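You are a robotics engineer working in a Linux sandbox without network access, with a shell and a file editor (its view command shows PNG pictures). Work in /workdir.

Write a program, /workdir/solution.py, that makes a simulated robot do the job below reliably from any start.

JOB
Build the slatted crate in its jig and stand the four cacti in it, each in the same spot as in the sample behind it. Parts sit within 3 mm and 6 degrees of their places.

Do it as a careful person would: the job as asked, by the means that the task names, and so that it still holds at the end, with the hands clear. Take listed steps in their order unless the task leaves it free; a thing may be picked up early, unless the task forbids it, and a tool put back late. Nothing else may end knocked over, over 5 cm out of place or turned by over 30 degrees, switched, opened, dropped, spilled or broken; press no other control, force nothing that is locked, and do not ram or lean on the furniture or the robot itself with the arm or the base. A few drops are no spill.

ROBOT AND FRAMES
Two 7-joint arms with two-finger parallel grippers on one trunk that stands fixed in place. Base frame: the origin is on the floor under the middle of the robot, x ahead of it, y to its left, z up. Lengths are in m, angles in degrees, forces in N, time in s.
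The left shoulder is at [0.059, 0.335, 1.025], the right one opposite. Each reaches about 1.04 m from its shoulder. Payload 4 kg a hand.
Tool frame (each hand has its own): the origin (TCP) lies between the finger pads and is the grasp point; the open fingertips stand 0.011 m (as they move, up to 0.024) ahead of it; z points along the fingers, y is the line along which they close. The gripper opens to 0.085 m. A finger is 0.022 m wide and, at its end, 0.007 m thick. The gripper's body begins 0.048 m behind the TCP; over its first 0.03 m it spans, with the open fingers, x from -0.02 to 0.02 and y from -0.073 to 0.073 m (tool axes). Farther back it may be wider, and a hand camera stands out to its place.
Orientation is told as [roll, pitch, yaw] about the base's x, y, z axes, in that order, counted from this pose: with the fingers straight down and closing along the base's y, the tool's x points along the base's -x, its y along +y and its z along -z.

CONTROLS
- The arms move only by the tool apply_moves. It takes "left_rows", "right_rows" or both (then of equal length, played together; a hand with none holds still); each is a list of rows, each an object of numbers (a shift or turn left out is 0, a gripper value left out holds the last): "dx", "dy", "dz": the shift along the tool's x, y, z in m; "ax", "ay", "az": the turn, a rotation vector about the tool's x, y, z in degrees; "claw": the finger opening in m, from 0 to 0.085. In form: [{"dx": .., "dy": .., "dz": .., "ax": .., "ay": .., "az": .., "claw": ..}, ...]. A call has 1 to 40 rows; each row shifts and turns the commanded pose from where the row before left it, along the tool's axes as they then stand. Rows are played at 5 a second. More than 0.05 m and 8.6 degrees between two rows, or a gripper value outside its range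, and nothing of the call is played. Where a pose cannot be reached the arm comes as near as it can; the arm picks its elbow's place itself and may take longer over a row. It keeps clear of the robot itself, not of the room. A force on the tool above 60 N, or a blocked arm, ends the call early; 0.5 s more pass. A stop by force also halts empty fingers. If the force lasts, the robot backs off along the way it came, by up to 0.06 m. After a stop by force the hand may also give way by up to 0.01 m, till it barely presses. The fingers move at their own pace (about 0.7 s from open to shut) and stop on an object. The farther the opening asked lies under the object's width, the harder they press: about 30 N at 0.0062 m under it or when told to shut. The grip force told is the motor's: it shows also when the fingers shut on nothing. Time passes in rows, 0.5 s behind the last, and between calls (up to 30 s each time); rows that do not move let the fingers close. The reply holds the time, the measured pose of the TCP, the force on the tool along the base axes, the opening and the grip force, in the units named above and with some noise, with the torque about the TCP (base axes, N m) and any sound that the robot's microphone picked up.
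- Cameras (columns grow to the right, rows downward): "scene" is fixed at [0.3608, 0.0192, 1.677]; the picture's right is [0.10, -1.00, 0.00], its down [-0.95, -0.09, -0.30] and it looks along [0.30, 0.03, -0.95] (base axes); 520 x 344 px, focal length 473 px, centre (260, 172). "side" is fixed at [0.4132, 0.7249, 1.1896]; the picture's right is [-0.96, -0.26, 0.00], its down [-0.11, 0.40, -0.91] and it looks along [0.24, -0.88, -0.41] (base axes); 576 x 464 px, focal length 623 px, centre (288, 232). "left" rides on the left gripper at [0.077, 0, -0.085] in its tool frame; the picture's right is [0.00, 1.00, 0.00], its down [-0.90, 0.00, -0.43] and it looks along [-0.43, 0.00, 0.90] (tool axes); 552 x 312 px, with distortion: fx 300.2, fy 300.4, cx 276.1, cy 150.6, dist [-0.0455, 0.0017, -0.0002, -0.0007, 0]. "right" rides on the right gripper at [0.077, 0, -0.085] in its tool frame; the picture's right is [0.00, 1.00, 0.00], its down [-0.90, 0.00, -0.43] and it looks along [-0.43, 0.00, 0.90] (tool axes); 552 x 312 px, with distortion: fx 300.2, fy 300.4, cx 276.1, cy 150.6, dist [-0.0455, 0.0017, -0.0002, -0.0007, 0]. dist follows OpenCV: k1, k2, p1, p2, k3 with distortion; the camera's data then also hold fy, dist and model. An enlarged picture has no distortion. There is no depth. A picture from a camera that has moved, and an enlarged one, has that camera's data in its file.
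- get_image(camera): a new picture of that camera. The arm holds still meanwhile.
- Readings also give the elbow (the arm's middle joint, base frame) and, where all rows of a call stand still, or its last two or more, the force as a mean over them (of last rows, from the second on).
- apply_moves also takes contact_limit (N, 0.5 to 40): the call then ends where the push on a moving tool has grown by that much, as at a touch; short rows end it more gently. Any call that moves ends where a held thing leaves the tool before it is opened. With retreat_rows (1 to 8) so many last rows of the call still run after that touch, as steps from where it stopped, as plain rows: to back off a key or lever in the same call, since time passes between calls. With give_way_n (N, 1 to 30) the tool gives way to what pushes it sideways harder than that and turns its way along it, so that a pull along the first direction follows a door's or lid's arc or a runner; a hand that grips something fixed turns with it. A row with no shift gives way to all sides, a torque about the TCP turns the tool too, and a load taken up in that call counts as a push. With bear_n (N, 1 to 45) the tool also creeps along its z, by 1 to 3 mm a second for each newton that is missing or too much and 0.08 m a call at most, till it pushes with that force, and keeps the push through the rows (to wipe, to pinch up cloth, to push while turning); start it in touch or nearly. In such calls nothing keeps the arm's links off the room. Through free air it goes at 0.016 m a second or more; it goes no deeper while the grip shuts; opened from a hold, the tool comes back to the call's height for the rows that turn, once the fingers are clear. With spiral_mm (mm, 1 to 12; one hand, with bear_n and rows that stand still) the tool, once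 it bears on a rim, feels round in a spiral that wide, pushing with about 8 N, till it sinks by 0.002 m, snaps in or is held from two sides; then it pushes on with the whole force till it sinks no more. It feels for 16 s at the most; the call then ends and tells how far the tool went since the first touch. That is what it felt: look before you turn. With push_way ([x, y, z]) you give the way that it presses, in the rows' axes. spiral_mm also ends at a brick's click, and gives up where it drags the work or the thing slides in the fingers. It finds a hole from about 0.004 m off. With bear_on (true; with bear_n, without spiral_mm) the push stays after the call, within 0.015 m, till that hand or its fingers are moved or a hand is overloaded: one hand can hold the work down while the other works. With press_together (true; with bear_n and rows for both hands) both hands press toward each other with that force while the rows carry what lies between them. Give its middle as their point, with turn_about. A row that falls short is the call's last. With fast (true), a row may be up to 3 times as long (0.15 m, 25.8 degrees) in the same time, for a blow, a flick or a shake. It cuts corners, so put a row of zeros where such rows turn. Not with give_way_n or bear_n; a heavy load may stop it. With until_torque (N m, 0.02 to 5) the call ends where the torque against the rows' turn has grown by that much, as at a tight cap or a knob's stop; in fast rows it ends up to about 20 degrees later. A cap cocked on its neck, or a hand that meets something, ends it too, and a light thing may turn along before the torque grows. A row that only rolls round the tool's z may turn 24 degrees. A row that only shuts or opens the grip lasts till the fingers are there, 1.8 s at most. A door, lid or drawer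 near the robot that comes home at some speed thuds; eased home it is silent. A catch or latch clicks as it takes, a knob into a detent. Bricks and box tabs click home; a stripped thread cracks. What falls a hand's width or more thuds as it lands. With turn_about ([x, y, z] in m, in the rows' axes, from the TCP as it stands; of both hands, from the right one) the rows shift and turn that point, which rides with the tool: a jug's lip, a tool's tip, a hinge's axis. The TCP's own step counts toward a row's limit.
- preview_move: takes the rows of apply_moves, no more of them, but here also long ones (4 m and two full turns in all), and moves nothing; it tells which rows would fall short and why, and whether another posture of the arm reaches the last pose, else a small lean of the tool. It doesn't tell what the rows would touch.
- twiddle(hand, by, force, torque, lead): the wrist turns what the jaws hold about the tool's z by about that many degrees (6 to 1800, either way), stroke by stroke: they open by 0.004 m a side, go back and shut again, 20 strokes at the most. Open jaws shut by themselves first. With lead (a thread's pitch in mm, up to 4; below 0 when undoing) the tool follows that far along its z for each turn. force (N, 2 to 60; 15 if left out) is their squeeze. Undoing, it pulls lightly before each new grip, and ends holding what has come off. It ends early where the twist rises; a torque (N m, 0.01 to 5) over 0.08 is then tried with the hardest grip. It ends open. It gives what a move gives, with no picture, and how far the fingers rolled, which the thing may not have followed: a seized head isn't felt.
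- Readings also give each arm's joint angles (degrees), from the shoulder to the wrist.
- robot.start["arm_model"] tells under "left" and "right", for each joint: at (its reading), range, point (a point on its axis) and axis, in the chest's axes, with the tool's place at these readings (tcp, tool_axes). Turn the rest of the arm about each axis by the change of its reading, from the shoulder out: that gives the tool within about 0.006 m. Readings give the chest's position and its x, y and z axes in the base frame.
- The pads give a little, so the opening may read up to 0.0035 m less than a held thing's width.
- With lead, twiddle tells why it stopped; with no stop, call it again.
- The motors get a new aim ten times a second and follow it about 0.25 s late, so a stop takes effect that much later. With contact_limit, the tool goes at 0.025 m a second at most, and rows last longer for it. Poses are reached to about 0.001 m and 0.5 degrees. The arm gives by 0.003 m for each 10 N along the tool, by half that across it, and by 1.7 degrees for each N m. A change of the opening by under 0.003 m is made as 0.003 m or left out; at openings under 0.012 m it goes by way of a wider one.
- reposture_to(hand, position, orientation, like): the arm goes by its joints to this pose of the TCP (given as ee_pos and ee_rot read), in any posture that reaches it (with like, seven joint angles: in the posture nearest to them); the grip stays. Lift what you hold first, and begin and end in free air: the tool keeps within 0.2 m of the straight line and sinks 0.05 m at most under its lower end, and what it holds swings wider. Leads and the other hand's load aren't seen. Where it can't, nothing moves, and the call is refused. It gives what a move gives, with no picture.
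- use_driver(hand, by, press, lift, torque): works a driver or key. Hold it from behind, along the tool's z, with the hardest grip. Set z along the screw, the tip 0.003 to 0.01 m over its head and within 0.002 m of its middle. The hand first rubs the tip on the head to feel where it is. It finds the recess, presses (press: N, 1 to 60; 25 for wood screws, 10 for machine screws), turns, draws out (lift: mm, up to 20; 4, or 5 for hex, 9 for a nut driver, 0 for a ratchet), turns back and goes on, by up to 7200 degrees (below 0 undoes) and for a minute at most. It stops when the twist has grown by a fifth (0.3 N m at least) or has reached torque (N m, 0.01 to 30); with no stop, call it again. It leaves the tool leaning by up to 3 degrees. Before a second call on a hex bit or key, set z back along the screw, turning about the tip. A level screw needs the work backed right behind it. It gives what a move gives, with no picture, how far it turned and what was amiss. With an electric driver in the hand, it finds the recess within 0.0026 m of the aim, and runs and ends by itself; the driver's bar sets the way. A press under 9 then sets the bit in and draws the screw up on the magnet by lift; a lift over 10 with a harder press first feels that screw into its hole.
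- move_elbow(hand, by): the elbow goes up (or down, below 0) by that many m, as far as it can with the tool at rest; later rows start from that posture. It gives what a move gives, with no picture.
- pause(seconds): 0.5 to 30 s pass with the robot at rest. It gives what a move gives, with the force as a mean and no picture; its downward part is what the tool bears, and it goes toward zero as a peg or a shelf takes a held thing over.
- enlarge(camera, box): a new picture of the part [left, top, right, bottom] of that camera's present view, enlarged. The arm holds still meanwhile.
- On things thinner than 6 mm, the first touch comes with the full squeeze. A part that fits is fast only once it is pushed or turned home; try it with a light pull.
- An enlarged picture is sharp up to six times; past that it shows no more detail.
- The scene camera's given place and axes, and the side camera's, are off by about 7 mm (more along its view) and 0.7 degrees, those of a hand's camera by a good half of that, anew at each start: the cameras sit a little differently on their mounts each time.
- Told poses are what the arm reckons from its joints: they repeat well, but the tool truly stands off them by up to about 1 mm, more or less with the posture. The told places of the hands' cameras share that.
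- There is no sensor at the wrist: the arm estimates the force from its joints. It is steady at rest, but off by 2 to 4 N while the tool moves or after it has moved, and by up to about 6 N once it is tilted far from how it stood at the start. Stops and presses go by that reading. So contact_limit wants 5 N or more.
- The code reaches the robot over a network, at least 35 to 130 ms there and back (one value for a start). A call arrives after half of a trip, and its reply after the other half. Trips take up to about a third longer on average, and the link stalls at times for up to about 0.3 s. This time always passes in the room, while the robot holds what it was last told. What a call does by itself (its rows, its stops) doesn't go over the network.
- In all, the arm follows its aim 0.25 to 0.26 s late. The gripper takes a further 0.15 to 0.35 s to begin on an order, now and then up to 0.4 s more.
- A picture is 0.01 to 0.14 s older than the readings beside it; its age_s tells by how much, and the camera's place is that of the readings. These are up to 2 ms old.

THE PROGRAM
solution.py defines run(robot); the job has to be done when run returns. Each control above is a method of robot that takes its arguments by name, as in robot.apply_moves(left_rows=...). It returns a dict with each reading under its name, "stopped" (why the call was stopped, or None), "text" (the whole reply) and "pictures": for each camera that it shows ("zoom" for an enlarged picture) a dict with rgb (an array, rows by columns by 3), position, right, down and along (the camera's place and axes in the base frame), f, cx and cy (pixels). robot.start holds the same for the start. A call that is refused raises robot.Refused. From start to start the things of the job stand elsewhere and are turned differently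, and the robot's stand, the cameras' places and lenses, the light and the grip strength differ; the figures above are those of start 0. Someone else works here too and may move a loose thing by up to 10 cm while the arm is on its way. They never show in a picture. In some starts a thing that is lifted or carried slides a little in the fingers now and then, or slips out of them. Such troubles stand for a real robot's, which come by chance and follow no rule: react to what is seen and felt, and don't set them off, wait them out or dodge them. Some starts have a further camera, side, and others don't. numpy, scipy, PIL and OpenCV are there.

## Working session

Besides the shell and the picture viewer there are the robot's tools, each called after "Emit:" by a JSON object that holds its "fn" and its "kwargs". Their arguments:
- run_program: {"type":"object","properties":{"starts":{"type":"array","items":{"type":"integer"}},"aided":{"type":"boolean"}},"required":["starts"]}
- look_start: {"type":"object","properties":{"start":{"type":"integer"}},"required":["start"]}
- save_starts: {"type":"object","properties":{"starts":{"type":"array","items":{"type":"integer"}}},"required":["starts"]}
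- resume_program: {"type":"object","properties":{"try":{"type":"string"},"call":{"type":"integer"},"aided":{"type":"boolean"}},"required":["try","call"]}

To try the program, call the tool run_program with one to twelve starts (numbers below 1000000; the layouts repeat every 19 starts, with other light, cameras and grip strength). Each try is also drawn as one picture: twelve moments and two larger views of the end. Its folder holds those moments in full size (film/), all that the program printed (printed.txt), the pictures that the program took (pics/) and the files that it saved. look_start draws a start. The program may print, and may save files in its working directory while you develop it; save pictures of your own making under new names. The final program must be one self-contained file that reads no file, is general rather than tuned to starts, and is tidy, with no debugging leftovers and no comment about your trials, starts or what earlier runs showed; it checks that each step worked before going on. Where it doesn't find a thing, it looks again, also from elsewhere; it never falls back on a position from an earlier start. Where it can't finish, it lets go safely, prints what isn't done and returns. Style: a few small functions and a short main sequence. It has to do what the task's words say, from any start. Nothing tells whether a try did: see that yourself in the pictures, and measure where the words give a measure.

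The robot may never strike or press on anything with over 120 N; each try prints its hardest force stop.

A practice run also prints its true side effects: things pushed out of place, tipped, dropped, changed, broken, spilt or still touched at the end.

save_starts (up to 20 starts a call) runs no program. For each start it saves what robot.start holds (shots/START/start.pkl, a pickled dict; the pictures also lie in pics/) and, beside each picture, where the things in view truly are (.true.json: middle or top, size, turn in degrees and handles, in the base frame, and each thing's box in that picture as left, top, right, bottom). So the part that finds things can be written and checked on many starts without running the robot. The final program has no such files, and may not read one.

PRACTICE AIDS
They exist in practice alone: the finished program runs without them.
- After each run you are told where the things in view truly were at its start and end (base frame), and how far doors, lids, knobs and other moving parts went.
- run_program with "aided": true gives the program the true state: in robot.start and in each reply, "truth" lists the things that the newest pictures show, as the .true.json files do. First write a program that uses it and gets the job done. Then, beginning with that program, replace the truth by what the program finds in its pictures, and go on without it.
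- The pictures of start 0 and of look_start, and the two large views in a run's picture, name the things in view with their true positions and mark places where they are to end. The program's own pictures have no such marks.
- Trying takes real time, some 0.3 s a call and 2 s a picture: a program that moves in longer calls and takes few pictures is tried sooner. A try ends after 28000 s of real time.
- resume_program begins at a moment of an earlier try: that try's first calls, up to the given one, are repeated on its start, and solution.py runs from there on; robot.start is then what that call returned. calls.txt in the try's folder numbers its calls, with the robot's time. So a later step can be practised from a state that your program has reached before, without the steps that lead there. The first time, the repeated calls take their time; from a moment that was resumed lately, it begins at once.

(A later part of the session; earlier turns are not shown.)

```bash
cd /workdir && cat src/a_base.py
```

```text
"""Build the slatted crate in its jig, then stand the four cacti in it as in the sample.

Lengths are in mm, angles in degrees, and poses are 4x4 matrices in the base frame.
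A hand's pose has its origin at the shut fingertips, z toward the wrist, y along the
line on which the fingers close, and the hand camera on its -x side.
"""
import contextlib
import copy
import itertools
import warnings
from collections import namedtuple

import cv2
import numpy as np
from numpy.linalg import inv, norm
from scipy.ndimage import map_coordinates
from scipy.optimize import least_squares
from scipy.spatial.transform import Rotation

warnings.filterwarnings("ignore", "Gimbal lock")
CHANCE = np.random.default_rng(0)


class Stuck(Exception):
    """A step cannot be carried on."""


class Lost(Stuck):
    """A part is not seen where it was last known to be."""

    def __init__(self, part, why):
        super().__init__(why)
        self.part = part


# ---------------------------------------------------------------- geometry

def frames(values):
    """Poses from rows of x, y, z, roll, pitch, yaw."""
    values = np.asarray(values, float)
    poses = np.tile(np.eye(4), values.shape[:-1] + (1, 1))
    poses[..., :3, :3] = Rotation.from_euler("xyz", values[..., 3:], degrees=True).as_matrix()
    poses[..., :3, 3] = values[..., :3]
    return poses


def frame(x=0, y=0, z=0, roll=0, pitch=0, yaw=0):
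    return frames([x, y, z, roll, pitch, yaw])


def angles(pose):
    return Rotation.from_matrix(pose[:3, :3]).as_euler("xyz", degrees=True)


def values_of(pose):
    return np.r_[pose[:3, 3], angles(pose)]


def carry(pose, points):
    """Points given in a frame (or in each of a stack of frames), in the frame's parent."""
    return np.asarray(points, float) @ np.swapaxes(pose[..., :3, :3], -1, -2) + pose[..., None, :3, 3]


def raised(pose, by):
    return frame(z=by) @ pose


def mismatch(pose, goal):
    """Distance and angle between two poses."""
    turn = Rotation.from_matrix(pose[:3, :3].T @ goal[:3, :3]).magnitude()
    return norm(pose[:3, 3] - goal[:3, 3]), np.degrees(turn)


def pieces_of(a, b, step):
    """Short pieces (pairs of points) spread along a line."""
    count = max(1, int(norm(b - a) / step))
    middles = a + np.outer((np.arange(count) + 1) / (count + 1), b - a)
    return np.stack([middles, middles + 0.1 * (b - a) / norm(b - a)], axis=1)


def edges(corners, z, closed=True, step=2.0):
    """Pieces along the rim of a level face; the bright face lies to their left."""
    corners = np.c_[np.array(corners, float), np.full(len(corners), z)]
    sides = zip(corners if closed else corners[:-1], np.roll(corners, -1, axis=0))
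    return np.concatenate([pieces_of(a, b, step) for a, b in sides])


def square(x, y, half_x, half_y):
    return [(x + i * half_x, y + j * half_y) for i, j in ((-1, -1), (1, -1), (1, 1), (-1, 1))]


def circle(x, y, radius, count=20):
    return [(x + radius * np.cos(a), y + radius * np.sin(a)) for a in np.arange(count) * 2 * np.pi / count]


def moved(pose, pieces):
    return carry(pose, pieces.reshape(-1, 3)).reshape(pieces.shape)


def lattice(*axes):
    return np.stack(np.meshgrid(*axes, indexing="ij"), axis=-1).reshape(-1, len(axes)).astype(float)


def ring(half_x, half_y, z):
    shares = np.linspace(-1, 1, 5)
    return np.r_[lattice(half_x * shares, [-half_y, half_y], [z]), lattice([-half_x, half_x], half_y * shares, [z])]


def axis(*heights):
    return lattice([0], [0], heights)


def block(low, high, step, radius=0.0):
    """Spheres (x, y, z, radius) that fill a box."""
    return lattice(*[np.linspace(a, b, int(np.ceil((b - a) / step)) + 1) for a, b in zip(low, high)], [radius])


def shifted(pose, spheres):
    return np.c_[carry(pose, spheres[:, :3]), spheres[:, 3]]


# ---------------------------------------------------------------- the kit

TABLE, OVER_ALL, SILL_EDGE = 730.0, 865.0, 920.0
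QUARTERS = [(1, 1), (1, -1), (-1, 1), (-1, -1)]

# The crate's frame lies in the middle of its floor, level with the tops of the two battens.
HOLES = [frame(17.5 * i, 23 * j, -9) for i, j in QUARTERS]
SIDE_SEATS = [frame(-50.6, 0, 59, yaw=90), frame(50.6, 0, 59, yaw=-90)]
SLAT_SEATS = [frame(0, y, 9.5 + 19 * level) for level in range(3) for y in (-58, 58)]
SOCKET_EDGES = np.concatenate([edges(square(41.5 * i, 58 * j, 3.7, 3.7)[::-1], 0, step=1.2) for i, j in QUARTERS])
HOLE_EDGES = np.concatenate([edges(circle(*hole[:2, 3], 11.4)[::-1], -3.1) for hole in HOLES])
FLOOR_EDGES = np.concatenate([SOCKET_EDGES, HOLE_EDGES])

# A side's frame lies over the middle of its top slat, level with the post tops; y points outward.
POST_EDGES = np.concatenate(
    [edges(line, 0, False, 1.0) for x in (-58, 58) for line in (
        [(x - 6, -2), (x - 6, -14.5), (x - 3, -14.5)], [(x + 3, -14.5), (x + 6, -14.5), (x + 6, -2)],
        [(x - 2, -9.9), (x + 2, -9.9)])])
SIDE_EDGES = np.concatenate([POST_EDGES, edges([(-50, -1.5), (50, -1.5)], -4, False, 2.5),
                             edges([(66, -1.5), (66, 1.5), (-66, 1.5), (-66, -1.5)], -4, False, 2.5)])
WALL_EDGES = np.concatenate([moved(seat, SIDE_EDGES) for seat in SIDE_SEATS])

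# An end slat's frame lies in its middle, with x along it.
HALF_SLAT = np.concatenate([edges([(-32, -1.5), (32, -1.5)], 8, False, 1.5),
                            edges([(33, -1.3), (38.3, -1.3)], 9.5, False, 1.2),
                            edges([(-38.3, -1.3), (-33, -1.3)], 9.5, False, 1.2),
                            edges([(39.9, -1.2), (39.9, 1.2)], 8, False, 0.3)])
SLAT_EDGES = np.concatenate([HALF_SLAT, moved(frame(yaw=180), HALF_SLAT)])
SLAT_RIM = np.concatenate([moved(frame(roll=90) @ frame(yaw=yaw), edges(line, 0, False, step)) for yaw in (0, 180)
                           for line, step in (([(-32, -8), (32, -8)], 1.5), ([(39.9, -7.5), (39.9, 7.5)], 0.5),
                                              ([(33.5, -9.5), (38, -9.5)], 1), ([(-38, -9.5), (-33.5, -9.5)], 1))])

TOP_EDGES = np.concatenate([WALL_EDGES] + [moved(seat, SLAT_EDGES) for seat in SLAT_SEATS[-2:]])

# Where the parts stand in their racks, whose frames lie on the table under their middles.
SIDE_SLOTS = [frame(x, 0, 73, yaw=-90) for x in (-17.5, 30.5)]
SLAT_SLOTS = [frame(x, y, 14.5) for y in (-36, 0, 36) for x in (-57, 57)]

# The parts as boxes (low corner, high corner).
SIDE_BOXES = ([((-66, -1.5, low), (66, 1.5, high)) for low, high in ((-20, -4), (-39, -23), (-58, -42), (-68, -60.5))]
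              + [((x - 6, -14.5, -59), (x + 6, -1.5, 0)) for x in (-58, 58)]
              + [((x - 3, -12, -67), (x + 3, -6, -59)) for x in (-58, 58)])
SLAT_BOXES = [((-39.9, -1.5, -8), (39.9, 1.5, 8))] + [
    ((x - 3, -1.5, z), (x + 3, 1.5, z + 1.5)) for x in (-36, 36) for z in (-9.5, 8)]
BATTEN_BOXES = [((-49, y - 7, -12), (49, y + 7, 0)) for y in (-59, 59)]
WALL_BOXES = np.array([((x - 1.5, -66, -9), (x + 1.5, 66, 55)) for x in (-50.6, 50.6)]
                      + [((-50, y - 1.5, 0), (50, y + 1.5, 56)) for y in (-58, 58)])

# The tops of the jig with the floor in it, and of the racks.
JIG_BULK = np.r_[block((-70, -87, -12), (70, 87, -12), 8), block((-52, -68, 0), (52, 68, 0), 10)]
SIDE_RACK_BULK = np.concatenate([block((-52, -81, 5), (52, 81, 5), 8)] + [
    block((x - 8, y - 9, 14), (x + 8, y + 9, 14), 9) for x in (-26.5, 21.5) for y in (-58, 58)])
SLAT_RACK_BULK = np.concatenate([block((-112, -60, 5), (112, 60, 5), 8)] + [
    shifted(slot, block((-35, -6.5, -2), (35, 6.5, -2), 14)) for slot in SLAT_SLOTS])


# ---------------------------------------------------------------- hands and cameras

TIP, WRIST, UPPER_ARM, FOREARM, REACH = 24.0, 333.5, 421.0, 314.5, 732.0
TOOL_AXES = np.diag([-1.0, 1.0, -1.0])
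SQUEEZE, AJAR = 8, 6
USUAL = np.array([-30.0, 15.0, -32.0, 92.0, 8.0, 75.0, 156.0])  # joint angles with the elbow up and a little outward
ARM_PLAY = np.array([0.6, 0.6, 0.6, 0.2, 0.2, 0.2])


def tuck(opening):
    """How far the fingertips draw back as they open."""
    return 57 - np.sqrt(57 ** 2 - (opening / 2 - 6) ** 2)


def hand_boxes(opening):
    """The hand's bulk as boxes (low corner, high corner)."""
    gap = opening / 2
    half = [((-11, gap, tuck(opening)), (11, gap + 12, 36)), ((-14, gap, 36), (14, gap + 22, 42)),
            ((-14, gap, 42), (14, gap + 36, 57)), ((-19, gap, 57), (19, gap + 48, 72)),
            ((-19, 0, 72), (19, 68, 115))]
    other = [((x0, -y1, z0), (x1, -y0, z1)) for (x0, y0, z0), (x1, y1, z1) in half]
    rest = [((-46, -46, 115), (46, 46, 380)), ((30, -17, 102), (56, 17, 142)),
            ((-101, -20, 102), (-40, 20, 140)), ((-85, -47, 148), (0, 47, 195))]
    return np.array(half + other + rest, float)


def hand_bulk(opening, step):
    return np.concatenate([block(low, high, step) for low, high in hand_boxes(opening)])


def struck(boxes, eye, points, within=np.inf):
    """Which lines of sight run into a box, within that share of the way to their points."""
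    spans = (boxes[:, :, None] - eye) / (points - eye)
    entry, leave = spans.min(axis=1).max(axis=2), spans.max(axis=1).min(axis=2)
    return ((0 < entry) & (entry < np.minimum(leave, within))).any(axis=0)


def ramp(value, low, high):
    return np.clip((value - low) / (high - low), 0, 1)


class View:
    """One undistorted picture, with its camera's pose, its colour maps and what is hidden in it."""

    def __init__(self, picture, mount, hands):
        self.told = np.eye(4)
        axes = np.column_stack([picture[key] for key in ("right", "down", "along")])
        self.told[:3, :3] = Rotation.from_matrix(axes).as_matrix()
        self.told[:3, 3] = 1000 * np.asarray(picture["position"])
        self.pose = self.told @ mount
        self.f, self.centre = picture["f"], np.array([picture["cx"], picture["cy"]]) - 0.5
        self.rgb = np.asarray(picture["rgb"], np.float32)
        self.white = self.rgb.min(axis=2)
        self.shades = np.log(cv2.GaussianBlur(self.rgb, (0, 0), 0.8) + 6)
        red, green, blue = np.moveaxis(self.shades, 2, 0)
        plant = ramp(green - (red + blue) / 2, 0.14, 0.28) * ramp(green - np.maximum(red, blue), 0.02, 0.10)
        self.colours = {
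            "green": plant,
            "red": ramp(red - green, 0.05, 0.35),
            "yellow": ramp(np.minimum(red, green) - blue, 0.30, 0.50) * (1 - plant),
            "pink": ramp(np.minimum(red - 0.1, blue + 0.1) - green, 0.08, 0.20),
            "blue": ramp(blue - red, 0.15, 0.55),
            "grey": (1 - ramp(abs(blue - red), 0.15, 0.32)) * (1 - plant),
            "board": ramp(red - blue, 0.18, 0.36),
            "table": ramp(blue - red, 0.05, 0.20),
            "white": ramp(self.white, 110, 180) * (1 - ramp(blue - red, 0.10, 0.25)),
        }
        self.colours["pale"] = (ramp(blue - red, 0.25, 0.12) * ramp(red - blue, 0.45, 0.28) * (1 - plant)
                                * ramp(self.white, 35, 65))
        self.screens, self.free = [], np.ones(self.white.shape, np.uint8)
        for pose, opening in hands:
            self.hide(pose, hand_boxes(opening))

    def hide(self, pose, boxes):
        """Count as hidden what lies behind some boxes, given in that frame."""
        boxes = np.add(boxes, [[-1.5], [1.5]])
        self.screens.append((inv(pose) @ self.pose, boxes))
        for low, high in boxes:
            corners = carry(pose, lattice(*zip(low, high)))
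            if carry(inv(self.pose), corners)[:, 2].min() > 5:
                blot(self.free, self.pixels(corners))

    def pixels(self, points):
        local = (points - self.pose[:3, 3]) @ self.pose[:3, :3]
        return self.centre + self.f * local[..., :2] / np.maximum(local[..., 2:], 1.0)

    def rays(self, pixels):
        return np.c_[(pixels - self.centre) / self.f, np.ones(len(pixels))] @ self.pose[:3, :3].T

    def scale(self, point):
        """Pixels for each mm at that point."""
        return self.f / max(carry(inv(self.pose), [point])[0, 2], 20.0)

    def with_fingers(self):
        """The same view, with nothing counted as hidden."""
        view = copy.copy(self)
        view.screens = []
        return view

    def since(self, earlier):
        """The same view, with colours only where it differs from an earlier one taken from the same place."""
        pixels = lattice(*map(np.arange, self.white.shape))[:, ::-1]
        there = earlier.pixels(self.pose[:3, 3] + 470 * self.rays(pixels)).reshape(*self.white.shape, 2)
        old = cv2.remap(earlier.shades, there.astype(np.float32), None, cv2.INTER_LINEAR, None, cv2.BORDER_REPLICATE)
        new = self.shades - np.median(self.shades - old, axis=(0, 1))
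        change = ramp(np.maximum(new - cv2.dilate(old, None), cv2.erode(old, None) - new).mean(axis=2), 0.02, 0.08)
        change = cv2.morphologyEx(change, cv2.MORPH_CLOSE, None, iterations=4)
        view = copy.copy(self)
        view.colours = {name: colour * change for name, colour in self.colours.items()}
        return view

    def sees(self, points):
        """Which points lie in the picture, with no screen before them."""
        seen = read(np.ones_like(self.free), self.pixels(points), order=0) > 0
        for camera, boxes in self.screens:
            seen &= ~struck(boxes, camera[:3, 3], carry(camera @ inv(self.pose), points), 1)
        return seen

    def clear_of(self, bodies, points):
        """Which points lie, in the picture, outside the outlines of some bodies made of spheres."""
        free = np.ones_like(self.free)
        for spheres in bodies:
            corners = spheres[:, None, :3] + (spheres[:, None, 3:] + 1) * np.r_[np.eye(3), -np.eye(3)]
            blot(free, self.pixels(corners.reshape(-1, 3)))
        return read(free, self.pixels(points), order=0) > 0


def blot(image, pixels):
    cv2.fillConvexPoly(image, cv2.convexHull(pixels.round().astype(np.int32)), 0)


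def read(image, pixels, order=1):
    return map_coordinates(image, [pixels[..., 1], pixels[..., 0]], order=order)


class Hand:
    """One arm with its gripper and its camera."""

    def __init__(self, robot, name):
        self.robot, self.name, self.reading = robot, name, robot.start
        self.side = 1 if name == "left" else -1
        self.other = self.load = None
        self.aim = self.pose
        self.shoulder = 1000 * (np.array(robot.start["chest position"]) + robot.start["arm_model"][name]["point"][1])
        self.mount = np.eye(4)
        self.lens = View(robot.start["pictures"][name], self.mount, [])
        self.camera = inv(self.pose) @ self.lens.told

    @property
    def pose(self):
        position = 1000 * np.array(self.reading[self.name + "_ee_pos"])
        return frame(*position, *self.reading[self.name + "_ee_rot"]) @ frame(z=-TIP)

    @property
    def opening(self):
        return 1000 * self.reading[self.name + "_gripper_width"]

    def holds(self, grip):
        """Whether something of about the grip's width keeps the fingers from the opening that they shut to."""
        return max(grip.width - SQUEEZE, 0) + 1.4 < self.opening < grip.width + 5

    def spheres(self):
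        """The bulk of the hand and the forearm."""
        wrist, elbow = carry(self.pose, axis(WRIST))[0], 1000 * np.array(self.reading[self.name + "_elbow"])
        return np.r_[shifted(self.pose, hand_bulk(self.opening, 25)), np.linspace([*wrist, 62], [*elbow, 62], 12)]

    def turn_of(self, pose):
        """Roll, pitch and yaw, the yaw counted the way round that this wrist can turn."""
        roll, pitch, yaw = angles(pose)
        return np.array([roll, pitch, self.side * ((self.side * yaw + 25) % 360 - 25)])

    def stretch(self, pose):
        return norm(carry(pose, [(0, 0, WRIST)])[0] - self.shoulder)

    def strain(self, pose):
        """A cost for taking a pose with the elbow up; infinite beyond the joints' ranges."""
        arm = carry(pose, [(0, 0, WRIST)])[0] - self.shoulder
        span, bearing = norm(arm), np.arctan2(arm[1], arm[0])
        if span > REACH:
            return np.inf
        slope = np.arcsin(arm[2] / span) - np.arccos((span ** 2 + FOREARM ** 2 - UPPER_ARM ** 2) / (2 * span * FOREARM))
        ahead, _, up = -pose[:3, 2] @ frame(pitch=-np.degrees(slope), yaw=np.degrees(bearing))[:3, :3]
        twist = self.side * (self.turn_of(pose)[2] - np.degrees(bearing))
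        if up > -0.35 or ahead < -0.33 or not 15 < twist < 335:
            return np.inf
        return max(span - 680, 0) ** 2 / 700

    def reaching(self, pose, pivot):
        """The pose, leant about a point toward the shoulder as far as it takes to reach it."""
        hinge = np.cross(pose[:3, 2], self.shoulder - pivot)
        lean = np.eye(4)
        lean[:3, :3] = Rotation.from_rotvec(hinge / norm(hinge), degrees=True).as_matrix()
        for _ in range(40):
            if self.stretch(pose) > REACH - 4:
                pose = frame(*pivot) @ lean @ frame(*-pivot) @ pose
        return pose

    def play(self, rows, **limits):
        for first in range(0, len(rows), 40):
            batch = {self.name + "_rows": rows[first:first + 40]}
            self.reading = self.other.reading = self.robot.apply_moves(**batch, **limits)
            if self.reading["stopped"] or "out of reach" in self.reading["text"]:
                return False
        return True

    def course(self, goal, step=30.0):
        """The poses on the way to a goal, with the wrist on a straight line."""
        here = self.aim
        turns = np.array([self.turn_of(here), self.turn_of(goal)])
        wrists = np.array([carry(pose, [(0, 0, WRIST)])[0] for pose in (here, goal)])
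        length = max(norm(wrists[1] - wrists[0]), mismatch(here, goal)[0])
        count = int(max(length / step, np.abs(turns[1] - turns[0]).sum() / 7.5)) + 1
        blends = np.linspace([1, 0], [0, 1], count + 1)[1:]
        poses = frames(np.c_[blends @ wrists, blends @ turns]) @ frame(z=-WRIST)
        poses[:, 2, 3] = blends @ [here[2, 3], goal[2, 3]]
        return poses

    def move(self, goal, step=30.0, opening=None, **limits):
        """Go to a pose; False if that was cut short."""
        rows, last = [], self.aim @ frame(z=TIP)
        for pose in self.course(goal, step):
            tool = pose @ frame(z=TIP)
            change = inv(last) @ tool
            shift = TOOL_AXES @ change[:3, 3] / 1000
            turn = TOOL_AXES @ Rotation.from_matrix(change[:3, :3]).as_rotvec(degrees=True)
            rows.append(dict(zip(("dx", "dy", "dz", "ax", "ay", "az"), map(float, [*shift, *turn]))))
            last = tool
        if opening is not None:
            rows[0]["claw"] = opening / 1000
        free = self.play(rows + [{"dx": 0.0}], **limits)
        # Rows start from the pose last aimed at. The arm's own play is only partly chased, a push not at all.
        gap = values_of(inv(goal) @ self.pose)
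        self.aim = goal if free and limits else goal @ frames(gap - 0.7 * np.clip(gap, -ARM_PLAY, ARM_PLAY))
        for hand in (self, self.other):
            if hand.load and not hand.holds(hand.load.grip):
                hand.load = None
                raise Stuck("it slipped out of the fingers")
        return free

    def feel(self, goal, step, force):
        """Move until a touch of that force, and leave no push behind; False if there was such a touch."""
        free = self.move(goal, step, contact_limit=force)
        if free and self.pose[2, 3] - goal[2, 3] > 1.8:
            self.move(self.pose)
        return free

    def grip(self, opening):
        self.load = None
        self.play([{"claw": opening / 1000}, {"dx": 0.0}])

    def aiming(self, target, distance, yaw, pitch):
        """The pose from which the camera has the target in the middle of its picture."""
        pose = frame(*target, pitch=pitch, yaw=yaw) @ frame(*-carry(self.camera, [(0, 0, distance)])[0])
        return self.reaching(pose, np.array(target))

    def over(self, pose, by):
        """The pose drawn back along the fingers' faces: upward, or from under the window sill along the fingers."""
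        up = (0, 0, 1) - pose[2, 1] * pose[:3, 1] if pose[0, 3] < SILL_EDGE - 20 else pose[:3, 2]
        pose = frame(*by * up / norm(up)) @ pose
        return self.reaching(pose, pose[:3, 3])

    def hanging(self, pose):
        """The pose with the fingers straight down under the same wrist, and at the same height."""
        tip = np.array([*carry(pose, [(0, 0, WRIST)])[0, :2], pose[2, 3]])
        return self.reaching(frame(*tip, yaw=angles(pose)[2]), tip)

    def aloft(self, pose, height):
        """The pose lifted to a height for travelling, and drawn back from under the window sill."""
        tip = np.array([min(pose[0, 3], SILL_EDGE - 75), pose[1, 3], max(pose[2, 3], height)])
        return self.reaching(frame(*(tip - pose[:3, 3])) @ pose, tip)

    def travel(self, goal, height=OVER_ALL + 20, opening=None):
        """Go up, across and down to a pose."""
        if mismatch(self.pose, goal)[0] < 25 and mismatch(self.pose, goal)[1] < 20:
            return self.move(goal, 8, opening)
        return (self.move(self.aloft(self.pose, height), 15) and self.move(self.aloft(goal, height), 30, opening)
                and self.move(goal, 15))

    def go(self, goal, height=OVER_ALL + 20, opening=None):
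        """Travel to a pose; if that is cut short, start afresh from the usual posture."""
        if not self.travel(goal, height, opening):
            self.rest()
            if not self.travel(goal, height, opening):
                raise Stuck("the hand was stopped on its way")

    def rest(self):
        """Go aside, with the arm in its usual posture."""
        place = frame(450, 360 * self.side, 1020, yaw=20 * self.side)
        if mismatch(self.pose, place)[0] > 5:
            self.move(self.aloft(self.pose, OVER_ALL + (60 if self.load else 20)), 15)
            self.move(place)
        if mismatch(self.pose, place)[0] > 5 or np.abs(self.reading[self.name + "_joint angles"] - USUAL).max() > 30:
            self.reading = self.robot.reposture_to(
                hand=self.name, position=(carry(place, axis(TIP))[0] / 1000).tolist(),
                orientation=angles(place).tolist(), like=USUAL.tolist())
            self.aim = self.pose

    def look(self, points=None, margin=12.0):
        """A picture, enlarged to the given points with that margin round them."""
        self.reading = self.robot.pause(seconds=0.5)
        size = np.array(self.lens.white.shape[::-1], float)
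        middle, span = size / 2, size
        if points is not None:
            self.lens.pose = self.pose @ self.camera @ self.mount
            pixels = np.clip(self.lens.pixels(points), 0, size)
            low, high = pixels.min(axis=0), pixels.max(axis=0)
            extent = high - low + 2 * margin * self.lens.scale(points.mean(axis=0))
            span = size * np.clip((extent / size).max(), 0.2, 1)
            middle = np.clip((low + high) / 2, span / 2, size - span / 2)
        box = [int(round(v)) for v in (*(middle - span / 2), *(middle + span / 2))]
        picture = self.robot.enlarge(camera=self.name, box=box)["pictures"]["zoom"]
        return View(picture, self.mount, [(hand.pose, hand.opening) for hand in (self, self.other)])
```

```bash
cd /workdir && cat src/b_vision.py src/d_survey.py
```

```text
# ---------------------------------------------------------------- fitting models to pictures
# A model is a function of a view and a pose. It gives pairs of an image and of edge pieces
# (in the thing's own frame) at which that image falls by about 1 toward the outside.

def fall(image, pixels, gap):
    """How much an image falls across some pixels; for one in colour, how much it changes either way."""
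    if image.ndim == 3:
        return norm([fall(channel, pixels, gap) for channel in cv2.split(image)], axis=0)
    return read(image, pixels - gap) - read(image, pixels + gap)


def wooden(pieces):
    return lambda view, pose: [(view.white / 45, pieces)]


def fingertips(opening):
    """The long edges of the dark fingertips, as their own hand's camera sees them."""
    inner, outer = opening / 2 - 0.3, opening / 2 + 6.5
    lines = [(4, 16, inner), (7, 4, outer), (16, 4, -inner), (4, 7, -outer)]
    pieces = np.concatenate([moved(frame(pitch=-90), edges([(a, y), (b, y)], 11, False, 0.25)) for a, b, y in lines])
    return lambda view, pose: [(-view.shades.max(axis=2), pieces)]


def wireframe(boxes):
    """The visible edges of a wooden thing made of boxes, in any pose; those of its outline count twice."""
    boxes = np.array(boxes, float)
    lines = [line for low, high in boxes for line in itertools.permutations(lattice(*zip(low, high)), 2)]
    pieces = np.concatenate([pieces_of(a, b, 2.5) for a, b in lines if (a != b).sum() == 1 and norm(a - b) > 2])
    forward = (pieces[:, 1] > pieces[:, 0]).any(axis=1)

    def model(view, pose):
        eye = carry(inv(pose), [view.pose[:3, 3]])[0]
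        outward = np.cross(pieces[:, 0] - eye, pieces[:, 1] - pieces[:, 0])
        inner = struck(boxes, eye, pieces[:, 0] + 0.3 * outward / norm(outward, axis=1, keepdims=True))
        covered = struck(boxes + [[0.1], [-0.1]], eye, pieces[:, 0], 1)
        return [(1.3 * view.colours["pale"], pieces[~inner]), (view.shades / 0.45, pieces[forward & ~covered])]
    return model


def traced(views, model, pose):
    """The model's edges that each view can see: view, image, points, and 1 mm outward in pixels."""
    for view in views:
        for image, pieces in model(view, pose):
            pieces = pieces[view.sees(carry(pose, pieces[:, 0]))]
            if len(pieces):
                along = np.diff(view.pixels(moved(pose, pieces)), axis=1)[:, 0]
                outward = along[:, ::-1] * [-1, 1] / norm(along, axis=1, keepdims=True)
                yield view, image, pieces[:, 0], outward * view.scale(pose[:3, 3])


def agreement(traces, poses):
    """For each pose, the share of the model's edges that the pictures bear out."""
    total, count = np.zeros(len(poses)), 1
    for view, image, points, outward in traces:
        pixels = view.pixels(carry(poses, points))
        gap = outward * max(1.3, 1.3 / norm(outward[0]))
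        total += np.clip(fall(image, pixels, gap), -0.3, 1).sum(axis=1)
        count += len(points)
    return total / count


def matched(traces, pose, span):
    """The steepest fall of the image within a span across each edge piece."""
    matches = []
    for view, image, points, outward in traces:
        scale = norm(outward[0])
        offsets = np.linspace(-1, 1, 25) * max(span, 1.5 / scale)
        pixels = view.pixels(carry(pose, points))
        line = pixels[:, None] + offsets[:, None] * outward[:, None]
        falls = fall(image, line, outward[:, None] * max(0.35, 1 / scale))
        peak = falls.max(axis=1)
        crest = np.clip(falls - 0.8 * peak[:, None], 0, None) + 1e-9
        found = pixels + outward * (crest @ offsets / crest.sum(axis=1))[:, None]
        weight = ramp(peak, 0.1, 0.5) * (falls[:, [0, -1]].max(axis=1) < 0.9 * peak) * min(1.0, scale / 2)
        matches.append((view, points, found, outward * weight[:, None] / scale ** 2))
    return matches


def adjusted(matches, place, spread, start, tolerance):
    """The values, each within about its spread, for which place(values, view) fits the matches."""
    def misfit(shares):
        gaps = [((view.pixels(carry(place(shares * spread, view), points)) - found) * across).sum(axis=1)
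                for view, points, found, across in matches]
        gaps = np.concatenate(gaps + [[]]) / tolerance
        return np.r_[np.sign(gaps) * np.sqrt(np.log1p(gaps ** 2)), 4 * shares]
    return least_squares(misfit, start / spread, max_nfev=25).x * spread


def locate(views, model, guess, spread, pivot=None):
    """The pose near the guess that fits best, and its agreement.

    The spread bounds the shifts and turns, which are taken in the pivot's frame."""
    pivot = guess if pivot is None else pivot
    spread, local = np.maximum(spread, 0.01), inv(pivot) @ guess

    def place(values, view=None):
        return pivot @ frames(values) @ local

    traces = list(traced(views, model, guess))
    if not traces:
        return guess, 0.0
    points = carry(local, np.concatenate([trace[2] for trace in traces]))
    levers = [norm(np.delete(points, axis, axis=1), axis=1).mean() for axis in range(3)]
    grain = max(1.0, 1.2 / max(norm(trace[3][0]) for trace in traces))
    steps = grain * np.r_[1, 1, 1, np.degrees(1 / np.array(levers))]
    grid = lattice(*[step * np.arange(-count, count + 1) for step, count in zip(steps, spread // steps)])
    grid = grid[np.argsort(norm(grid / spread, axis=1) * CHANCE.random(len(grid)))[:25000]]
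    few = [(view, image, points[::len(points) // 90 + 1], outward[::len(points) // 90 + 1])
           for view, image, points, outward in traces]
    scores = np.concatenate([agreement(few, place(some)) for some in np.array_split(grid, len(grid) // 500 + 1)])
    values = grid[np.argmax(scores - 0.02 * norm(grid / spread, axis=1))]
    for span in (1.6, 1.0, 0.7):
        traces = list(traced(views, model, place(values)))
        values = adjusted(matched(traces, place(values), span), place, spread, values, 0.3 * span * grain)
    return place(values), agreement(traces, place(values[None]))[0]


# ---------------------------------------------------------------- surveying the table

# A pattern lists a colour, its weight, and the points over a thing's foot that show it.
JIG_LOOK = [("board", 1, ring(61, 78, 6)), ("white", 1, ring(42, 56, 16)), ("table", 0.5, ring(76, 96, 0))]
SLAT_RACK_LOOK = [("board", 1, ring(105, 52, 5)), ("table", 1, ring(118, 65, 0)),
                  ("board", 0.5, lattice([-80, -40, 0, 40, 80], [-18, 18], [5]))]
SIDE_RACK_LOOK = [("board", 1, ring(46, 73, 5)[:15]), ("table", 1, ring(58, 86, 0)[:15]),
                  ("table", -1, ring(25, 60, 60)), ("board", -1, ring(20, 50, 55)), ("green", -1, ring(25, 60, 65)),
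                  ("white", 0.5, lattice([-25, 23], [-58, 58], [73]))]
SAMPLE_LOOK = [("green", 1, lattice([-17.5, 17.5], [-23, 23], [46, 54, 62])), ("green", -1, ring(50, 58, 50)),
               ("table", -1, ring(50, 58, 50)), ("white", 0.5, lattice([-42, 42], [-58, 58], [59]))]
PLANT_LOOK = [("green", 1, axis(36, 43, 50)), ("green", -1, ring(24, 24, 40))]
BARE_LOOK = [("table", 1, np.r_[ring(26, 26, 0), ring(12, 12, 0)])]


def evidence(views, pattern, places):
    """How well the views show a pattern at each of some places, which are spots or poses."""
    total = 0
    for colour, weight, points in pattern:
        shown, seen = 0, 0.2
        for view in views:
            pixels = view.pixels(places[:, None] + points if places.ndim == 2 else carry(places, points))
            free = read(view.free, pixels, order=0)
            shown, seen = shown + free * read(view.colours[colour], pixels), seen + free
        total = total + weight * (shown / seen).mean(axis=1)
    return total / sum(max(weight, 0) for _, weight, _ in pattern)


def table_spots(step):
    return lattice(np.arange(480, 980, step), np.arange(-480, 420, step), [TABLE])


def find_fixture(views, pattern, taken):
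    """Where a jig or rack stands on the table, away from the poses taken, and how clear that is."""
    spots = table_spots(8)
    for pose in taken:
        spots = spots[norm(spots - pose[:3, 3], axis=1) > 120]
    spots = spots[evidence(views, pattern, spots).argmax()] + lattice(*[np.arange(-8, 9, 2)] * 2, [0])
    scores = evidence(views, pattern, spots)
    return frame(*spots[scores.argmax()]), scores.max()


def find_sample(views, crate):
    """Roughly where the sample stands behind the jig."""
    spots = crate[:3, 3] + lattice(np.arange(100, 320, 3), np.arange(-200, 200, 3), [22])
    best = (-np.inf, None)
    for yaw in range(-42, 43, 6):
        pattern = [(colour, weight, carry(frame(yaw=yaw), points)) for colour, weight, points in SAMPLE_LOOK]
        scores = evidence(views, pattern, spots)
        if scores.max() > best[0]:
            best = (scores.max(), frame(*spots[scores.argmax()], yaw=yaw))
    return best[1]


def best_order(scores):
    """The kinds, hole by hole, that suit a table of scores best, and their lead over the next best order."""
    totals = {order: sum(row[kind] for row, kind in zip(scores, order)) for order in itertools.permutations(KINDS)}
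    first, second = sorted(totals, key=totals.get, reverse=True)[:2]
    return first, totals[first] - totals[second]


def likely_spots(views, spots, count):
    """The spots at which something slim and green stands, the clearest first."""
    scores, found = evidence(views, PLANT_LOOK, spots), []
    while len(found) < count and scores.max() > 0.3:
        found.append(spots[scores.argmax()])
        scores[norm(spots - found[-1], axis=1) < 25] = 0
    return found


def fit_cactus(views, kind, spot, within):
    """The best pose of this kind of cactus standing near a spot, and its agreement."""
    yaws, model = [0] if kind.turns is ALL_ROUND else range(0, 360, 45), cactus_model(kind)
    fits = [locate(views, model, frame(*spot, yaw=yaw), [within, within, 0, 0, 0, 24]) for yaw in yaws]
    pose, score = max(fits, key=lambda fit: fit[1])
    colours = [(colour, weight, carry(pose, points) - pose[:3, 3]) for colour, weight, points in crown(kind)]
    colours.append((kind.pot, 1, lattice([-11], [-5, 0, 5], [10, 19])))
    return pose, (score + evidence(views, colours, pose[None, :3, 3])[0]) / 2


def likely_poses(views, part, spots, count):
    """The poses near the spots, standing, leaning or lying, that look most like a part."""
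    def likeness(middles):
        return evidence(views, part.look, middles.reshape(-1, 4, 4) @ inv(part.middle)).reshape(middles.shape[:-2])

    spots = spots[evidence(views, [(part.look[0][0], 1, axis(0))], spots) > 0.75]
    if not len(spots):
        return []
    rolls = CHANCE.choice([-90, -90, -65, -35, 0, 35, 65, 90, 90] if part.flat else [5, 30, 55, 75, 90, 90], 30000)
    poses = frames(np.c_[CHANCE.choice(spots, len(rolls)), rolls, 0 * rolls, CHANCE.uniform(0, 360, len(rolls))])
    poses = poses @ frames(lattice(*[[0]] * 5, CHANCE.choice(part.turns, len(rolls))))
    poses = poses[np.argsort(-likeness(poses))[:count]]
    for size in np.geomspace(5, 0.8, 16):
        tried = poses[:, None] @ frames(np.r_[[[0] * 6], CHANCE.normal(0, size, (59, 6))] * [1, 1, 1, 2, 2, 2])
        scores = likeness(tried)
        poses = tried[np.arange(len(poses)), scores.argmax(axis=1)]
    scores = scores.max(axis=1)
    return list(poses[np.argsort(-scores)[:(scores > 0.3).sum()]] @ inv(part.middle))


def vouched(views, part, pose, scores):
    """The mean of the views' scores for a pose, by how much of the part each can see; less for what none sees."""
    seen = np.array([view.sees(carry(pose, part.bulk[:, :3])) for view in views])
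    return seen.mean(axis=1) @ scores / max(seen.mean(axis=1).sum(), 1.5) * seen.any(axis=0).mean()


def fit_standing(views, part, guess):
    """The best pose of a wooden part that stands upright near a guess, and its agreement."""
    pose = part.resting(frames(values_of(guess @ part.middle) * [1, 1, 1, 0, 0, 1]) @ inv(part.middle), TABLE + 12)
    for spread in ((20, 14, 16, 0, 0, 7), (20, 2, 3, 0, 3, 3)):
        pose, _ = locate(views, part.model, pose, spread)
    return pose, vouched(views, part, pose, [part.standing(view, pose, (3, 2, 0, 0, 0, 2))[1] for view in views])


def fit_fallen(views, part, guess):
    """The best pose of a part that stands, leans or lies near a guess, and its agreement."""
    spot, best, tried = part.centre(guess), (guess, 0.0), []
    spots = spot + lattice(*[np.arange(-24, 25, 3)] * 2, np.arange(-15, 13, 3))
    for pose in [guess] + likely_poses(views, part, spots, 40):
        if len(tried) < 8 and all(part.apart(pose, other) > 8 for other in tried):
            tried.append(pose)
            pose, joint = locate(views, part.shape, pose, (3, 3, 3, 7, 4, 4 if part.flat else 25), pose @ part.middle)
            single = [locate([view], part.shape, pose, (3, 3, 0, 0, 0, 2), frame(*spot))[1] for view in views]
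            score = vouched(views, part, pose, (2 * np.array(single) + joint) / 3)
            best = max(best, (pose, score), key=lambda fit: fit[1])
    fits = [fit_standing(views, part, pose) for pose in (guess, guess @ frame(yaw=180), best[0]) if part.flat]
    return max((fit for fit in fits if fit[1] > 0.58), key=lambda fit: fit[1], default=best)


def fit_held(views, part, expected, pivot):
    """The best pose of a part that may have slid or turned between the fingertips (the pivot), and its agreement."""
    fits, wide = [], lattice([0, -11, 11, -22, 22] if part.flat else [0], [0, -11, 11, -22, 22, -33, 33])
    for changes in (wide[:3], wide[3:]):
        guesses = [pivot @ frame(x, pitch=turn) @ inv(pivot) @ expected for x, turn in changes]
        fits += [locate(views, part.outline, guess, part.wobble, pivot) for guess in guesses]
        pose, score = max(fits, key=lambda fit: fit[1] - 0.005 * sum(mismatch(fit[0], expected)))
        if score > 0.52:
            break
    return pose, score


def fit_floor(view, guess):
    """The pose in which a camera that is not yet set right shows the crate's floor, and its agreement."""
    floor = wooden(FLOOR_EDGES)
    roughs = [locate([view], floor, raised(guess, height), [24, 24, 0, 0, 0, 6])[0] for height in range(-20, 21, 10)]
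    return max((locate([view], floor, rough, [4, 4, 14, 1, 1, 1]) for rough in roughs), key=lambda fit: fit[1])


def calibrate(hand, crate):
    """Learn how the hand's camera sits on its mount, from the crate's floor and the fingers; gives the floor's pose."""
    matches, tips = [], {}
    hand.other.rest()
    for yaw, pitch, distance in ((0, -12, 290), (90, 10, 260), (270, 0, 270), (180, 25, 250),
                                 (135, 15, 300), (45, 0, 310), (0, 0, 250)):
        hand.move(hand.aiming(crate[:3, 3], distance, yaw * hand.side, pitch), opening=AJAR)
        view = hand.look(carry(crate, FLOOR_EDGES[:, 0]), 20)
        tips[view.with_fingers()] = hand.pose
        pose, score = fit_floor(view, crate)
        if score > 0.7:
            matches += matched(traced([view], wooden(FLOOR_EDGES), pose), pose, 0.7)
        if len(matches) == 4:
            break
    if len(matches) < 3:
        raise Stuck("the crate's floor cannot be made out")

    def place(values, view):
        return view.pose @ inv(view.told @ frames(values[:6])) @ tips.get(view, crate @ frames(values[6:]))

    values, spread = np.zeros(12), np.array([12, 12, 25, 2, 2, 2, 30, 30, 0.3, 0.1, 0.1, 10])
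    for tolerance in (10, 2):
        values = adjusted(matches, place, spread, values, tolerance)
    for view in tips:
        pose, _ = locate([view], fingertips(hand.opening), place(values, view), [0, 3, 0, 0, 0, 0])
        matches += matched(traced([view], fingertips(hand.opening), pose), pose, 0.7)
    for tolerance in (2, 0.4):
        values = adjusted(matches, place, spread, values, tolerance)
    hand.mount = frames(values[:6])
    return crate @ frames(values[6:])
```

```bash
cd /workdir && cat src/z_debug.py; cat mk.sh mkt.sh; cat tests/go_on.py; head -c 1500 runs/064_start230/calls.txt; nproc
```

```text
# ======== debug wrapper (not part of the final file)
import pickle, time, traceback, os
_log = open('log.txt', 'w'); _n = [0]; _truth = {}; _t = [0.0]; _pic = [0]
np.set_printoptions(precision=1, suppress=True, linewidth=200)
def LOG(*a):
    print('%5.0f' % _t[0], *a, file=_log); _log.flush()
def _six(p): return np.r_[p[:3, 3], angles(p)]
class _Robot:
    def __init__(s, r): s.r = r; s.start = r.start; s.Refused = r.Refused; s.calls = 0; s.note(r.start)
    def note(s, o):
        if 'time' in o: _t[0] = o['time']
        if 'truth' in o:
            _truth['now'] = o['truth']
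            for x in o['truth']:
                if 'cactus' in x['name']:
                    c = 1000 * np.array(x['centre']); old = _truth.get(x['name']); _truth[x['name']] = c
                    if old is not None and norm(old - c) > 4 and x['foot_top_z'][0] < 0.735: LOG('MOVED', x['name'], old, c, 'tilt', x['tilt'])
    def __getattr__(s, name):
        def call(**k):
            try: o = getattr(s.r, name)(**k)
            except Exception as e:
                LOG('REFUSED', name, str(e)[:300]); raise
            s.calls += 1; s.note(o); _pic[0] = s.calls
            if name not in ('enlarge', 'pause'):
                h = 'left' if 'left_rows' in k or k.get('hand') == 'left' else 'right'
                head = ' | '.join(l for l in o['text'].split('\n') if l.strip() and not l.startswith(('time', 'left_', 'right_', 'chest', 'left joints', 'right joints')))
                if name != 'apply_moves' or o['stopped'] or 'contact_limit' in k or 'claw' in k[h + '_rows'][0] and 'dx' not in k[h + '_rows'][0] or len(head) > 60:
                    LOG('  #%d' % s.calls, name[:5], h[0], k.get('contact_limit', ''), (1000 * np.array(o[h + '_ee_pos'])), 'F', o[h + '_wrist_force'], 'w %.1f' % (1000 * o[h + '_gripper_width']), 'g', o[h + '_grasp_force'], o['stopped'] or '', head[:400], o[h + '_joint angles'] if 'reach' in head else '')
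            return o
        return call
_View = View.__init__
def _vi(s, *a):
    _View(s, *a); s.id = _pic[0]; s._hands = a[2]
View.__init__ = _vi
def _dump(v): return dict(id=v.id, told=v.told, pose=v.pose.copy(), f=v.f, centre=v.centre, free=np.packbits(v.free), hands=v._hands, screens=v.screens)
_rec = []; _extra = []
_locate = locate
def locate(views, model, guess, spread, pivot=None):
    t = time.time(); pose, score = _locate(views, model, guess, spread, pivot)
    import sys
    f = sys._getframe(1); who = f.f_code.co_name
    if who == '<listcomp>' and f.f_back.f_code.co_name != 'fit_cactus': f = f.f_back; who = f.f_code.co_name
    if who == 'fit_held': who = 'measure'
    if who == 'standing': f = f.f_back; who = f.f_code.co_name if f.f_code.co_name != '<listcomp>' else 'fit_standing'
    if who not in ('fit_cactus', 'calibrate', 'fit_standing', 'fit_fallen', 'fit_floor', '<genexpr>') and f.f_back.f_code.co_name != 'fit_floor' and f.f_back.f_code.co_name != 'fit_cactus':
        part = f.f_locals.get('part'); part = f.f_locals.get('side', part); isp = part is not None and model in (part.model, part.outline, part.shape)
        pv = guess if pivot is None else pivot
        extra = ''
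        if isp and 'now' in _truth:
            mid = carry(pose, [(0, 0, 0)])[0]; key = part.name.split()[0] if 'cactus' in part.name else part.name
            c = [x for x in _truth['now'] if key in x['name'] and 'dresser' not in x['name']]
            if c:
                x = min(c, key=lambda x: norm(1000 * np.array(x['centre'][:2]) - mid[:2]))
                extra = 'true %s top %.0f yaw %s tilt %s' % (1000 * np.array(x['centre']), 1000 * x['foot_top_z'][1], x['yaw'], x['tilt'])
        LOG('  L%d' % len(_rec), who[:7], [v.id for v in views], part.name if isp else 'marks', 'd', _six(inv(pv) @ pose @ inv(guess) @ pv), '%.2f' % score, _six(pose) if isp else '', extra)
        _rec.append(dict(views=[_dump(v) for v in views], guess=guess, pose=pose, spread=spread, pivot=pivot, name=part.name if isp else 'marks',
                         traces=[(tr[0].id, tr[0].pixels(carry(pose, tr[2])).astype('f4')) for tr in traced(views, model, pose)], truth=_truth.get('now')))
    return pose, score
_fit = fit_cactus; _fits = []
def fit_cactus(views, kind, spot, w):
    name = [k for k in KINDS if KINDS[k] is kind][0]
    r = _fit(views, kind, spot, w); r[1] > 0.4 and LOG('  fit', [v.id for v in views], spot[:2], name, _six(r[0])[[0, 1, 5]], '%.2f' % r[1])
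    _fits.append(dict(views=[_dump(v) for v in views], spot=spot, name=name, truth=_truth.get('now'))); return r
_best = best_plan
def best_plan(hands, part, *a, **k):
    t = time.time(); p = _best(hands, part, *a, **k)
    LOG('plan', part.name, *(('%.1f' % p.cost, p.hand.name, p.hand.turn_of(part.pose @ p.grip.pose), p.hand.turn_of(p.goal @ p.grip.pose), p.grip.width, p.goal[:3, 3]) if p else [None]), '%.1fs' % (time.time() - t)); return p
_resc = Job.best_rescue
def _resc2(job, part, place):
    global best_plan
    t = time.time(); keep = best_plan; best_plan = _best; r = _resc(job, part, place); best_plan = keep
    if r and r[2].hand is r[0]: LOG('rescue direct', r[0].name, 'w', r[1].width, _six(part.pose @ r[1].pose), 'to', _six(r[2].goal @ r[1].pose))
    elif r:
        m = meeting(r[0], r[1], r[2].grip, place)[0]
        LOG('rescue', r[0].name, 'w', r[1].width, _six(part.pose @ r[1].pose), 'meet', _six(m @ r[1].pose), _six(m @ r[2].grip.pose), '%.1fs' % (time.time() - t))
    else: LOG('rescue None')
    return r
Job.best_rescue = _resc2
def _near(part, p):
    key = part.name.split()[0] if 'cactus' in part.name else part.name
    c = [x for x in _truth.get('now', []) if key in x['name'] and 'dresser' not in x['name']]
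    if not c or p is None: return ''
    x = min(c, key=lambda x: norm(1000 * np.array(x['centre']) - (p @ part.middle)[:3, 3]))
    return 'mid %s tilt %.0f true %s tilt %s' % ((p @ part.middle)[:3, 3], np.degrees(np.arccos(np.clip(p[2, 2], -1, 1))), 1000 * np.array(x['centre']), x['tilt'])
def _wrapfit(name):
    f = globals()[name]
    def g(views, part, guess):
        p, s = f(views, part, guess); LOG('fallen', name[4:], 'X%d' % len(_extra), part.name, (guess @ part.middle)[:3, 3], _near(part, p), '%.2f' % s)
        _extra.append(dict(name=part.name, how=name, guess=guess, spot=(guess @ part.middle)[:3, 3], pose=p, views=[_dump(v) for v in views], truth=_truth.get('now'))); return p, s
    globals()[name] = g
_wrapfit('fit_fallen')
_leads = Job.leads
def _leads2(s, part):
    _extra.append(dict(name=part.name, how='leads', scan=[_dump(v) for v in s.views], earlier=[_dump(v) for v in s.before if hasattr(v, 'id')], first=[_dump(v) for v in s.first_views if hasattr(v, 'id')], truth=_truth.get('now'), state=pickle.dumps(_state(s))))
    LOG('leads X%d' % (len(_extra) - 1), [(x['name'][-10:], x['centre'], x['tilt']) for x in _truth.get('now', []) if x['tilt'] > 3 and 'dresser' not in x['name']])
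    return _leads(s, part)
Job.leads = _leads2
def _wrap(name):
    f = globals()[name]
    def g(*a):
        r = f(*a); LOG(name, *[(_six(x) if getattr(x, 'shape', 0) == (4, 4) else x) for x in (r if isinstance(r, tuple) else [r])]); return r
    globals()[name] = g
for _k in ('find_fixture', 'find_sample', 'best_order', 'calibrate', 'fit_floor'): _wrap(_k)
_print = print
def print(*a, **k):
    _print(*a, **k)
    if 'file' not in k: LOG('PRINT', *a)
import copy
_states = {}
def _bare(r): return {k: v for k, v in r.items() if k not in ('pictures', 'truth')}
def _state(job):
    hs = []
    for h in job.hands:
        lens = copy.copy(h.lens); lens.rgb = lens.shades = lens.colours = lens.free = None; lens.white = lens.white.astype('u1') * 0
        hs.append(dict(name=h.name, reading=_bare(h.reading), side=h.side, aim=h.aim, shoulder=h.shoulder, mount=h.mount, camera=h.camera, lens=dict(lens.__dict__)))
    return dict(hands=hs, start=_bare(job.hands[0].robot.start), crate=job.crate, sample=job.sample,
                parts=[(type(p).__name__, p.name, p.pose, p.seat, p.done) for p in job.parts], fixtures=job.fixtures)
_go_at = Job.go_at
def _go(s, part):
    if 'views' not in _states: _states['views'] = pickle.dumps([(cv2.imencode('.jpg', v.rgb.astype('u1'), [1, 97])[1].tobytes(), _dump(v)) for v in s.first_views])
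    n = s.hands[0].robot.calls; _states[n] = pickle.dumps(_state(s)); LOG('state', n, part.name)
    return _go_at(s, part)
Job.go_at = _go
def _restore(robot, blob):
    st = pickle.loads(blob); job = Job.__new__(Job); robot.start = st['start']; robot.calls = _CALL; job.hands = []
    for d in st['hands']:
        h = Hand.__new__(Hand); h.__dict__.update(d); h.robot = robot; h.load = None
        h.lens = View.__new__(View); h.lens.__dict__.update(d['lens']); job.hands.append(h)
    job.hands = tuple(job.hands); job.hands[0].other, job.hands[1].other = job.hands[::-1]
    job.crate, job.sample, job.views, job.parts, job.fixtures = st['crate'], st['sample'], [], [], st.get('fixtures'); job.first_views = []
    for jpg, v in pickle.loads(_VIEWS) if '_VIEWS' in globals() else []:
        t = v['told']; job.first_views.append(View(dict(rgb=cv2.imdecode(np.frombuffer(jpg, 'u1'), 1), right=t[:3, 0], down=t[:3, 1], along=t[:3, 2], position=t[:3, 3] / 1000, f=v['f'], cx=v['centre'][0] + .5, cy=v['centre'][1] + .5), inv(t) @ v['pose'], v['hands']))
    job.views = job.first_views; job.before = []
    if job.first_views and job.first_views[0].pose[0, 3] > job.first_views[2].pose[0, 3]: job.first_views = job.first_views[2:] + job.first_views[:2]
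    for cls, name, pose, seat, done in st['parts']:
        p = Cactus(name.split()[0], seat) if cls == 'Cactus' else globals()[cls](name, pose, seat)
        p.pose, p.done = pose, done; job.parts.append(p)
    job.fixtures = _regrow(job.fixtures)
    if job.fixtures is None:
        y = job.crate[1, 3]; job.fixtures = [shifted(job.crate, JIG_BULK), shifted(frame(683, y + 185, TABLE), SLAT_RACK_BULK), shifted(frame(752, y - 195, TABLE), SIDE_RACK_BULK)]
    return job
def _regrow(fx):
    if fx is None or len(fx[0]) == len(JIG_BULK): return fx
    old = [np.r_[block((-68, -85, -12), (68, 85, -12), 10)], block((-109, -57, 5), (109, 57, 5), 10), block((-49, -78, 5), (49, 78, 5), 10)]; out = []
    for f, o, n in zip(fx, old, (JIG_BULK, SLAT_RACK_BULK, SIDE_RACK_BULK)):
        a, b = o[:, :3], f[:len(o), :3]; R = Rotation.align_vectors(b - b.mean(0), a - a.mean(0))[0].as_matrix(); T = np.eye(4); T[:3, :3] = R; T[:3, 3] = b.mean(0) - R @ a.mean(0); out.append(shifted(T, n))
    return out
_run = run
def run(robot):
    t = time.time()
    try: _run(_Robot(robot))
    except Exception:
        LOG(traceback.format_exc()); raise
    finally:
        pickle.dump(dict(rec=_rec, fits=_fits, states=_states, extra=_extra), open('rec.pkl', 'wb')); LOG('real time %.0f' % (time.time() - t))
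_end = _run
def _run(robot):
    _end(robot)
    seen = {}
    for r in _rec:
        for x in r['truth'] or []:
            if 'side' in x['name'] or 'floor' in x['name']: seen[(x['name'], x['centre'][0] > 0.68 and 'side' in x['name'])] = x
    LOG('END', [(x['name'][-5:], x['centre'], x['tilt']) for x in seen.values()])
#!/bin/bash
cd /workdir; cat src/a_base.py src/b_vision.py src/c_parts.py src/d_survey.py src/e_job.py > final.py
if [ "$1" = final ]; then cp final.py solution.py; else cat final.py src/z_debug.py > solution.py; fi
python3 -m py_compile solution.py && wc -l final.py
#!/bin/bash
# mkt.sh test.py [run:start call] : solution = final + debug + test (with a saved state)
cd /workdir; ./mk.sh >/dev/null
if [ -n "$2" ]; then python3 - "$2" "$3" >> solution.py <<'P'
import sys,glob,pickle,base64,zlib
d=glob.glob('runs/'+sys.argv[1].replace(':','*_start'))[0]; S=pickle.load(open(d+'/rec.pkl','rb'))['states']
print('_AT = 0'); print('_CALL =', sys.argv[2])
print('import base64, zlib\n_STATE = zlib.decompress(base64.b64decode(%r))'%base64.b64encode(zlib.compress(S[int(sys.argv[2])])))
if 'views' in S: print('_VIEWS = base64.b64decode(%r)'%base64.b64encode(S['views']))
P
fi
cat $1 >> solution.py; python3 -m py_compile solution.py && echo ok

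def _run(robot):
    first = robot.start
    job = _restore(robot, _STATE)
    for h in job.hands:
        h.reading = first; h.aim = h.pose
    for part in [p for p in job.parts if not p.done][:N]:
        job.install(part)
    for h in job.hands: h.rest()
1 1.0 s apply_moves
2 2.4 s apply_moves
3 4.7 s reposture_to
4 5.7 s apply_moves
5 8.1 s apply_moves
6 9.1 s apply_moves
7 11.3 s apply_moves
8 12.3 s apply_moves
9 13.2 s apply_moves
10 16.1 s apply_moves
11 17.1 s apply_moves
12 18.1 s pause
13 18.2 s enlarge
14 19.3 s pause
15 19.4 s enlarge
16 20.5 s apply_moves
17 22.7 s apply_moves
18 25.1 s apply_moves
19 26.2 s pause
20 26.3 s enlarge
21 31.8 s apply_moves
22 32.9 s pause
23 33.0 s enlarge
24 40.4 s apply_moves
25 41.5 s pause
26 41.6 s enlarge
27 47.1 s apply_moves
28 48.2 s pause
29 48.3 s enlarge
30 51.6 s apply_moves
31 57.4 s apply_moves
32 61.1 s apply_moves
33 62.2 s pause
34 62.3 s enlarge
35 67.7 s apply_moves
36 68.8 s pause
37 68.9 s enlarge
38 76.1 s apply_moves
39 77.2 s pause
40 77.3 s enlarge
41 82.6 s apply_moves
42 83.7 s pause
43 83.8 s enlarge
44 87.0 s apply_moves
45 92.8 s apply_moves
46 95.8 s reposture_to
47 96.8 s apply_moves
48 99.0 s apply_moves
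49 100.0 s apply_moves
50 100.9 s apply_moves
51 103.7 s apply_moves
52 104.7 s apply_moves
53 105.8 s pause
54 105.9 s enlarge
55 107.0 s pause
56 107.1 s enlarge
57 108.2 s apply_moves
58 110.6 s apply_moves
59 111.6 s apply_moves
60 112.5 s apply_moves
61 115.1 s apply_moves
62 116.1 s apply_moves
63 117.2 s pause
64 117.3 s enlarge
65 118.4 s pause
66 118.5 s enlarge
67 119.9 s apply_moves
68 122.2 s apply_moves
69 123.3 s apply_moves
70 124.2 s apply_moves
71 126.6 s apply_moves
72 127.6 s apply_moves
73 128.7 s pause
74 128.8 s enlarge
75 129.9 2
```

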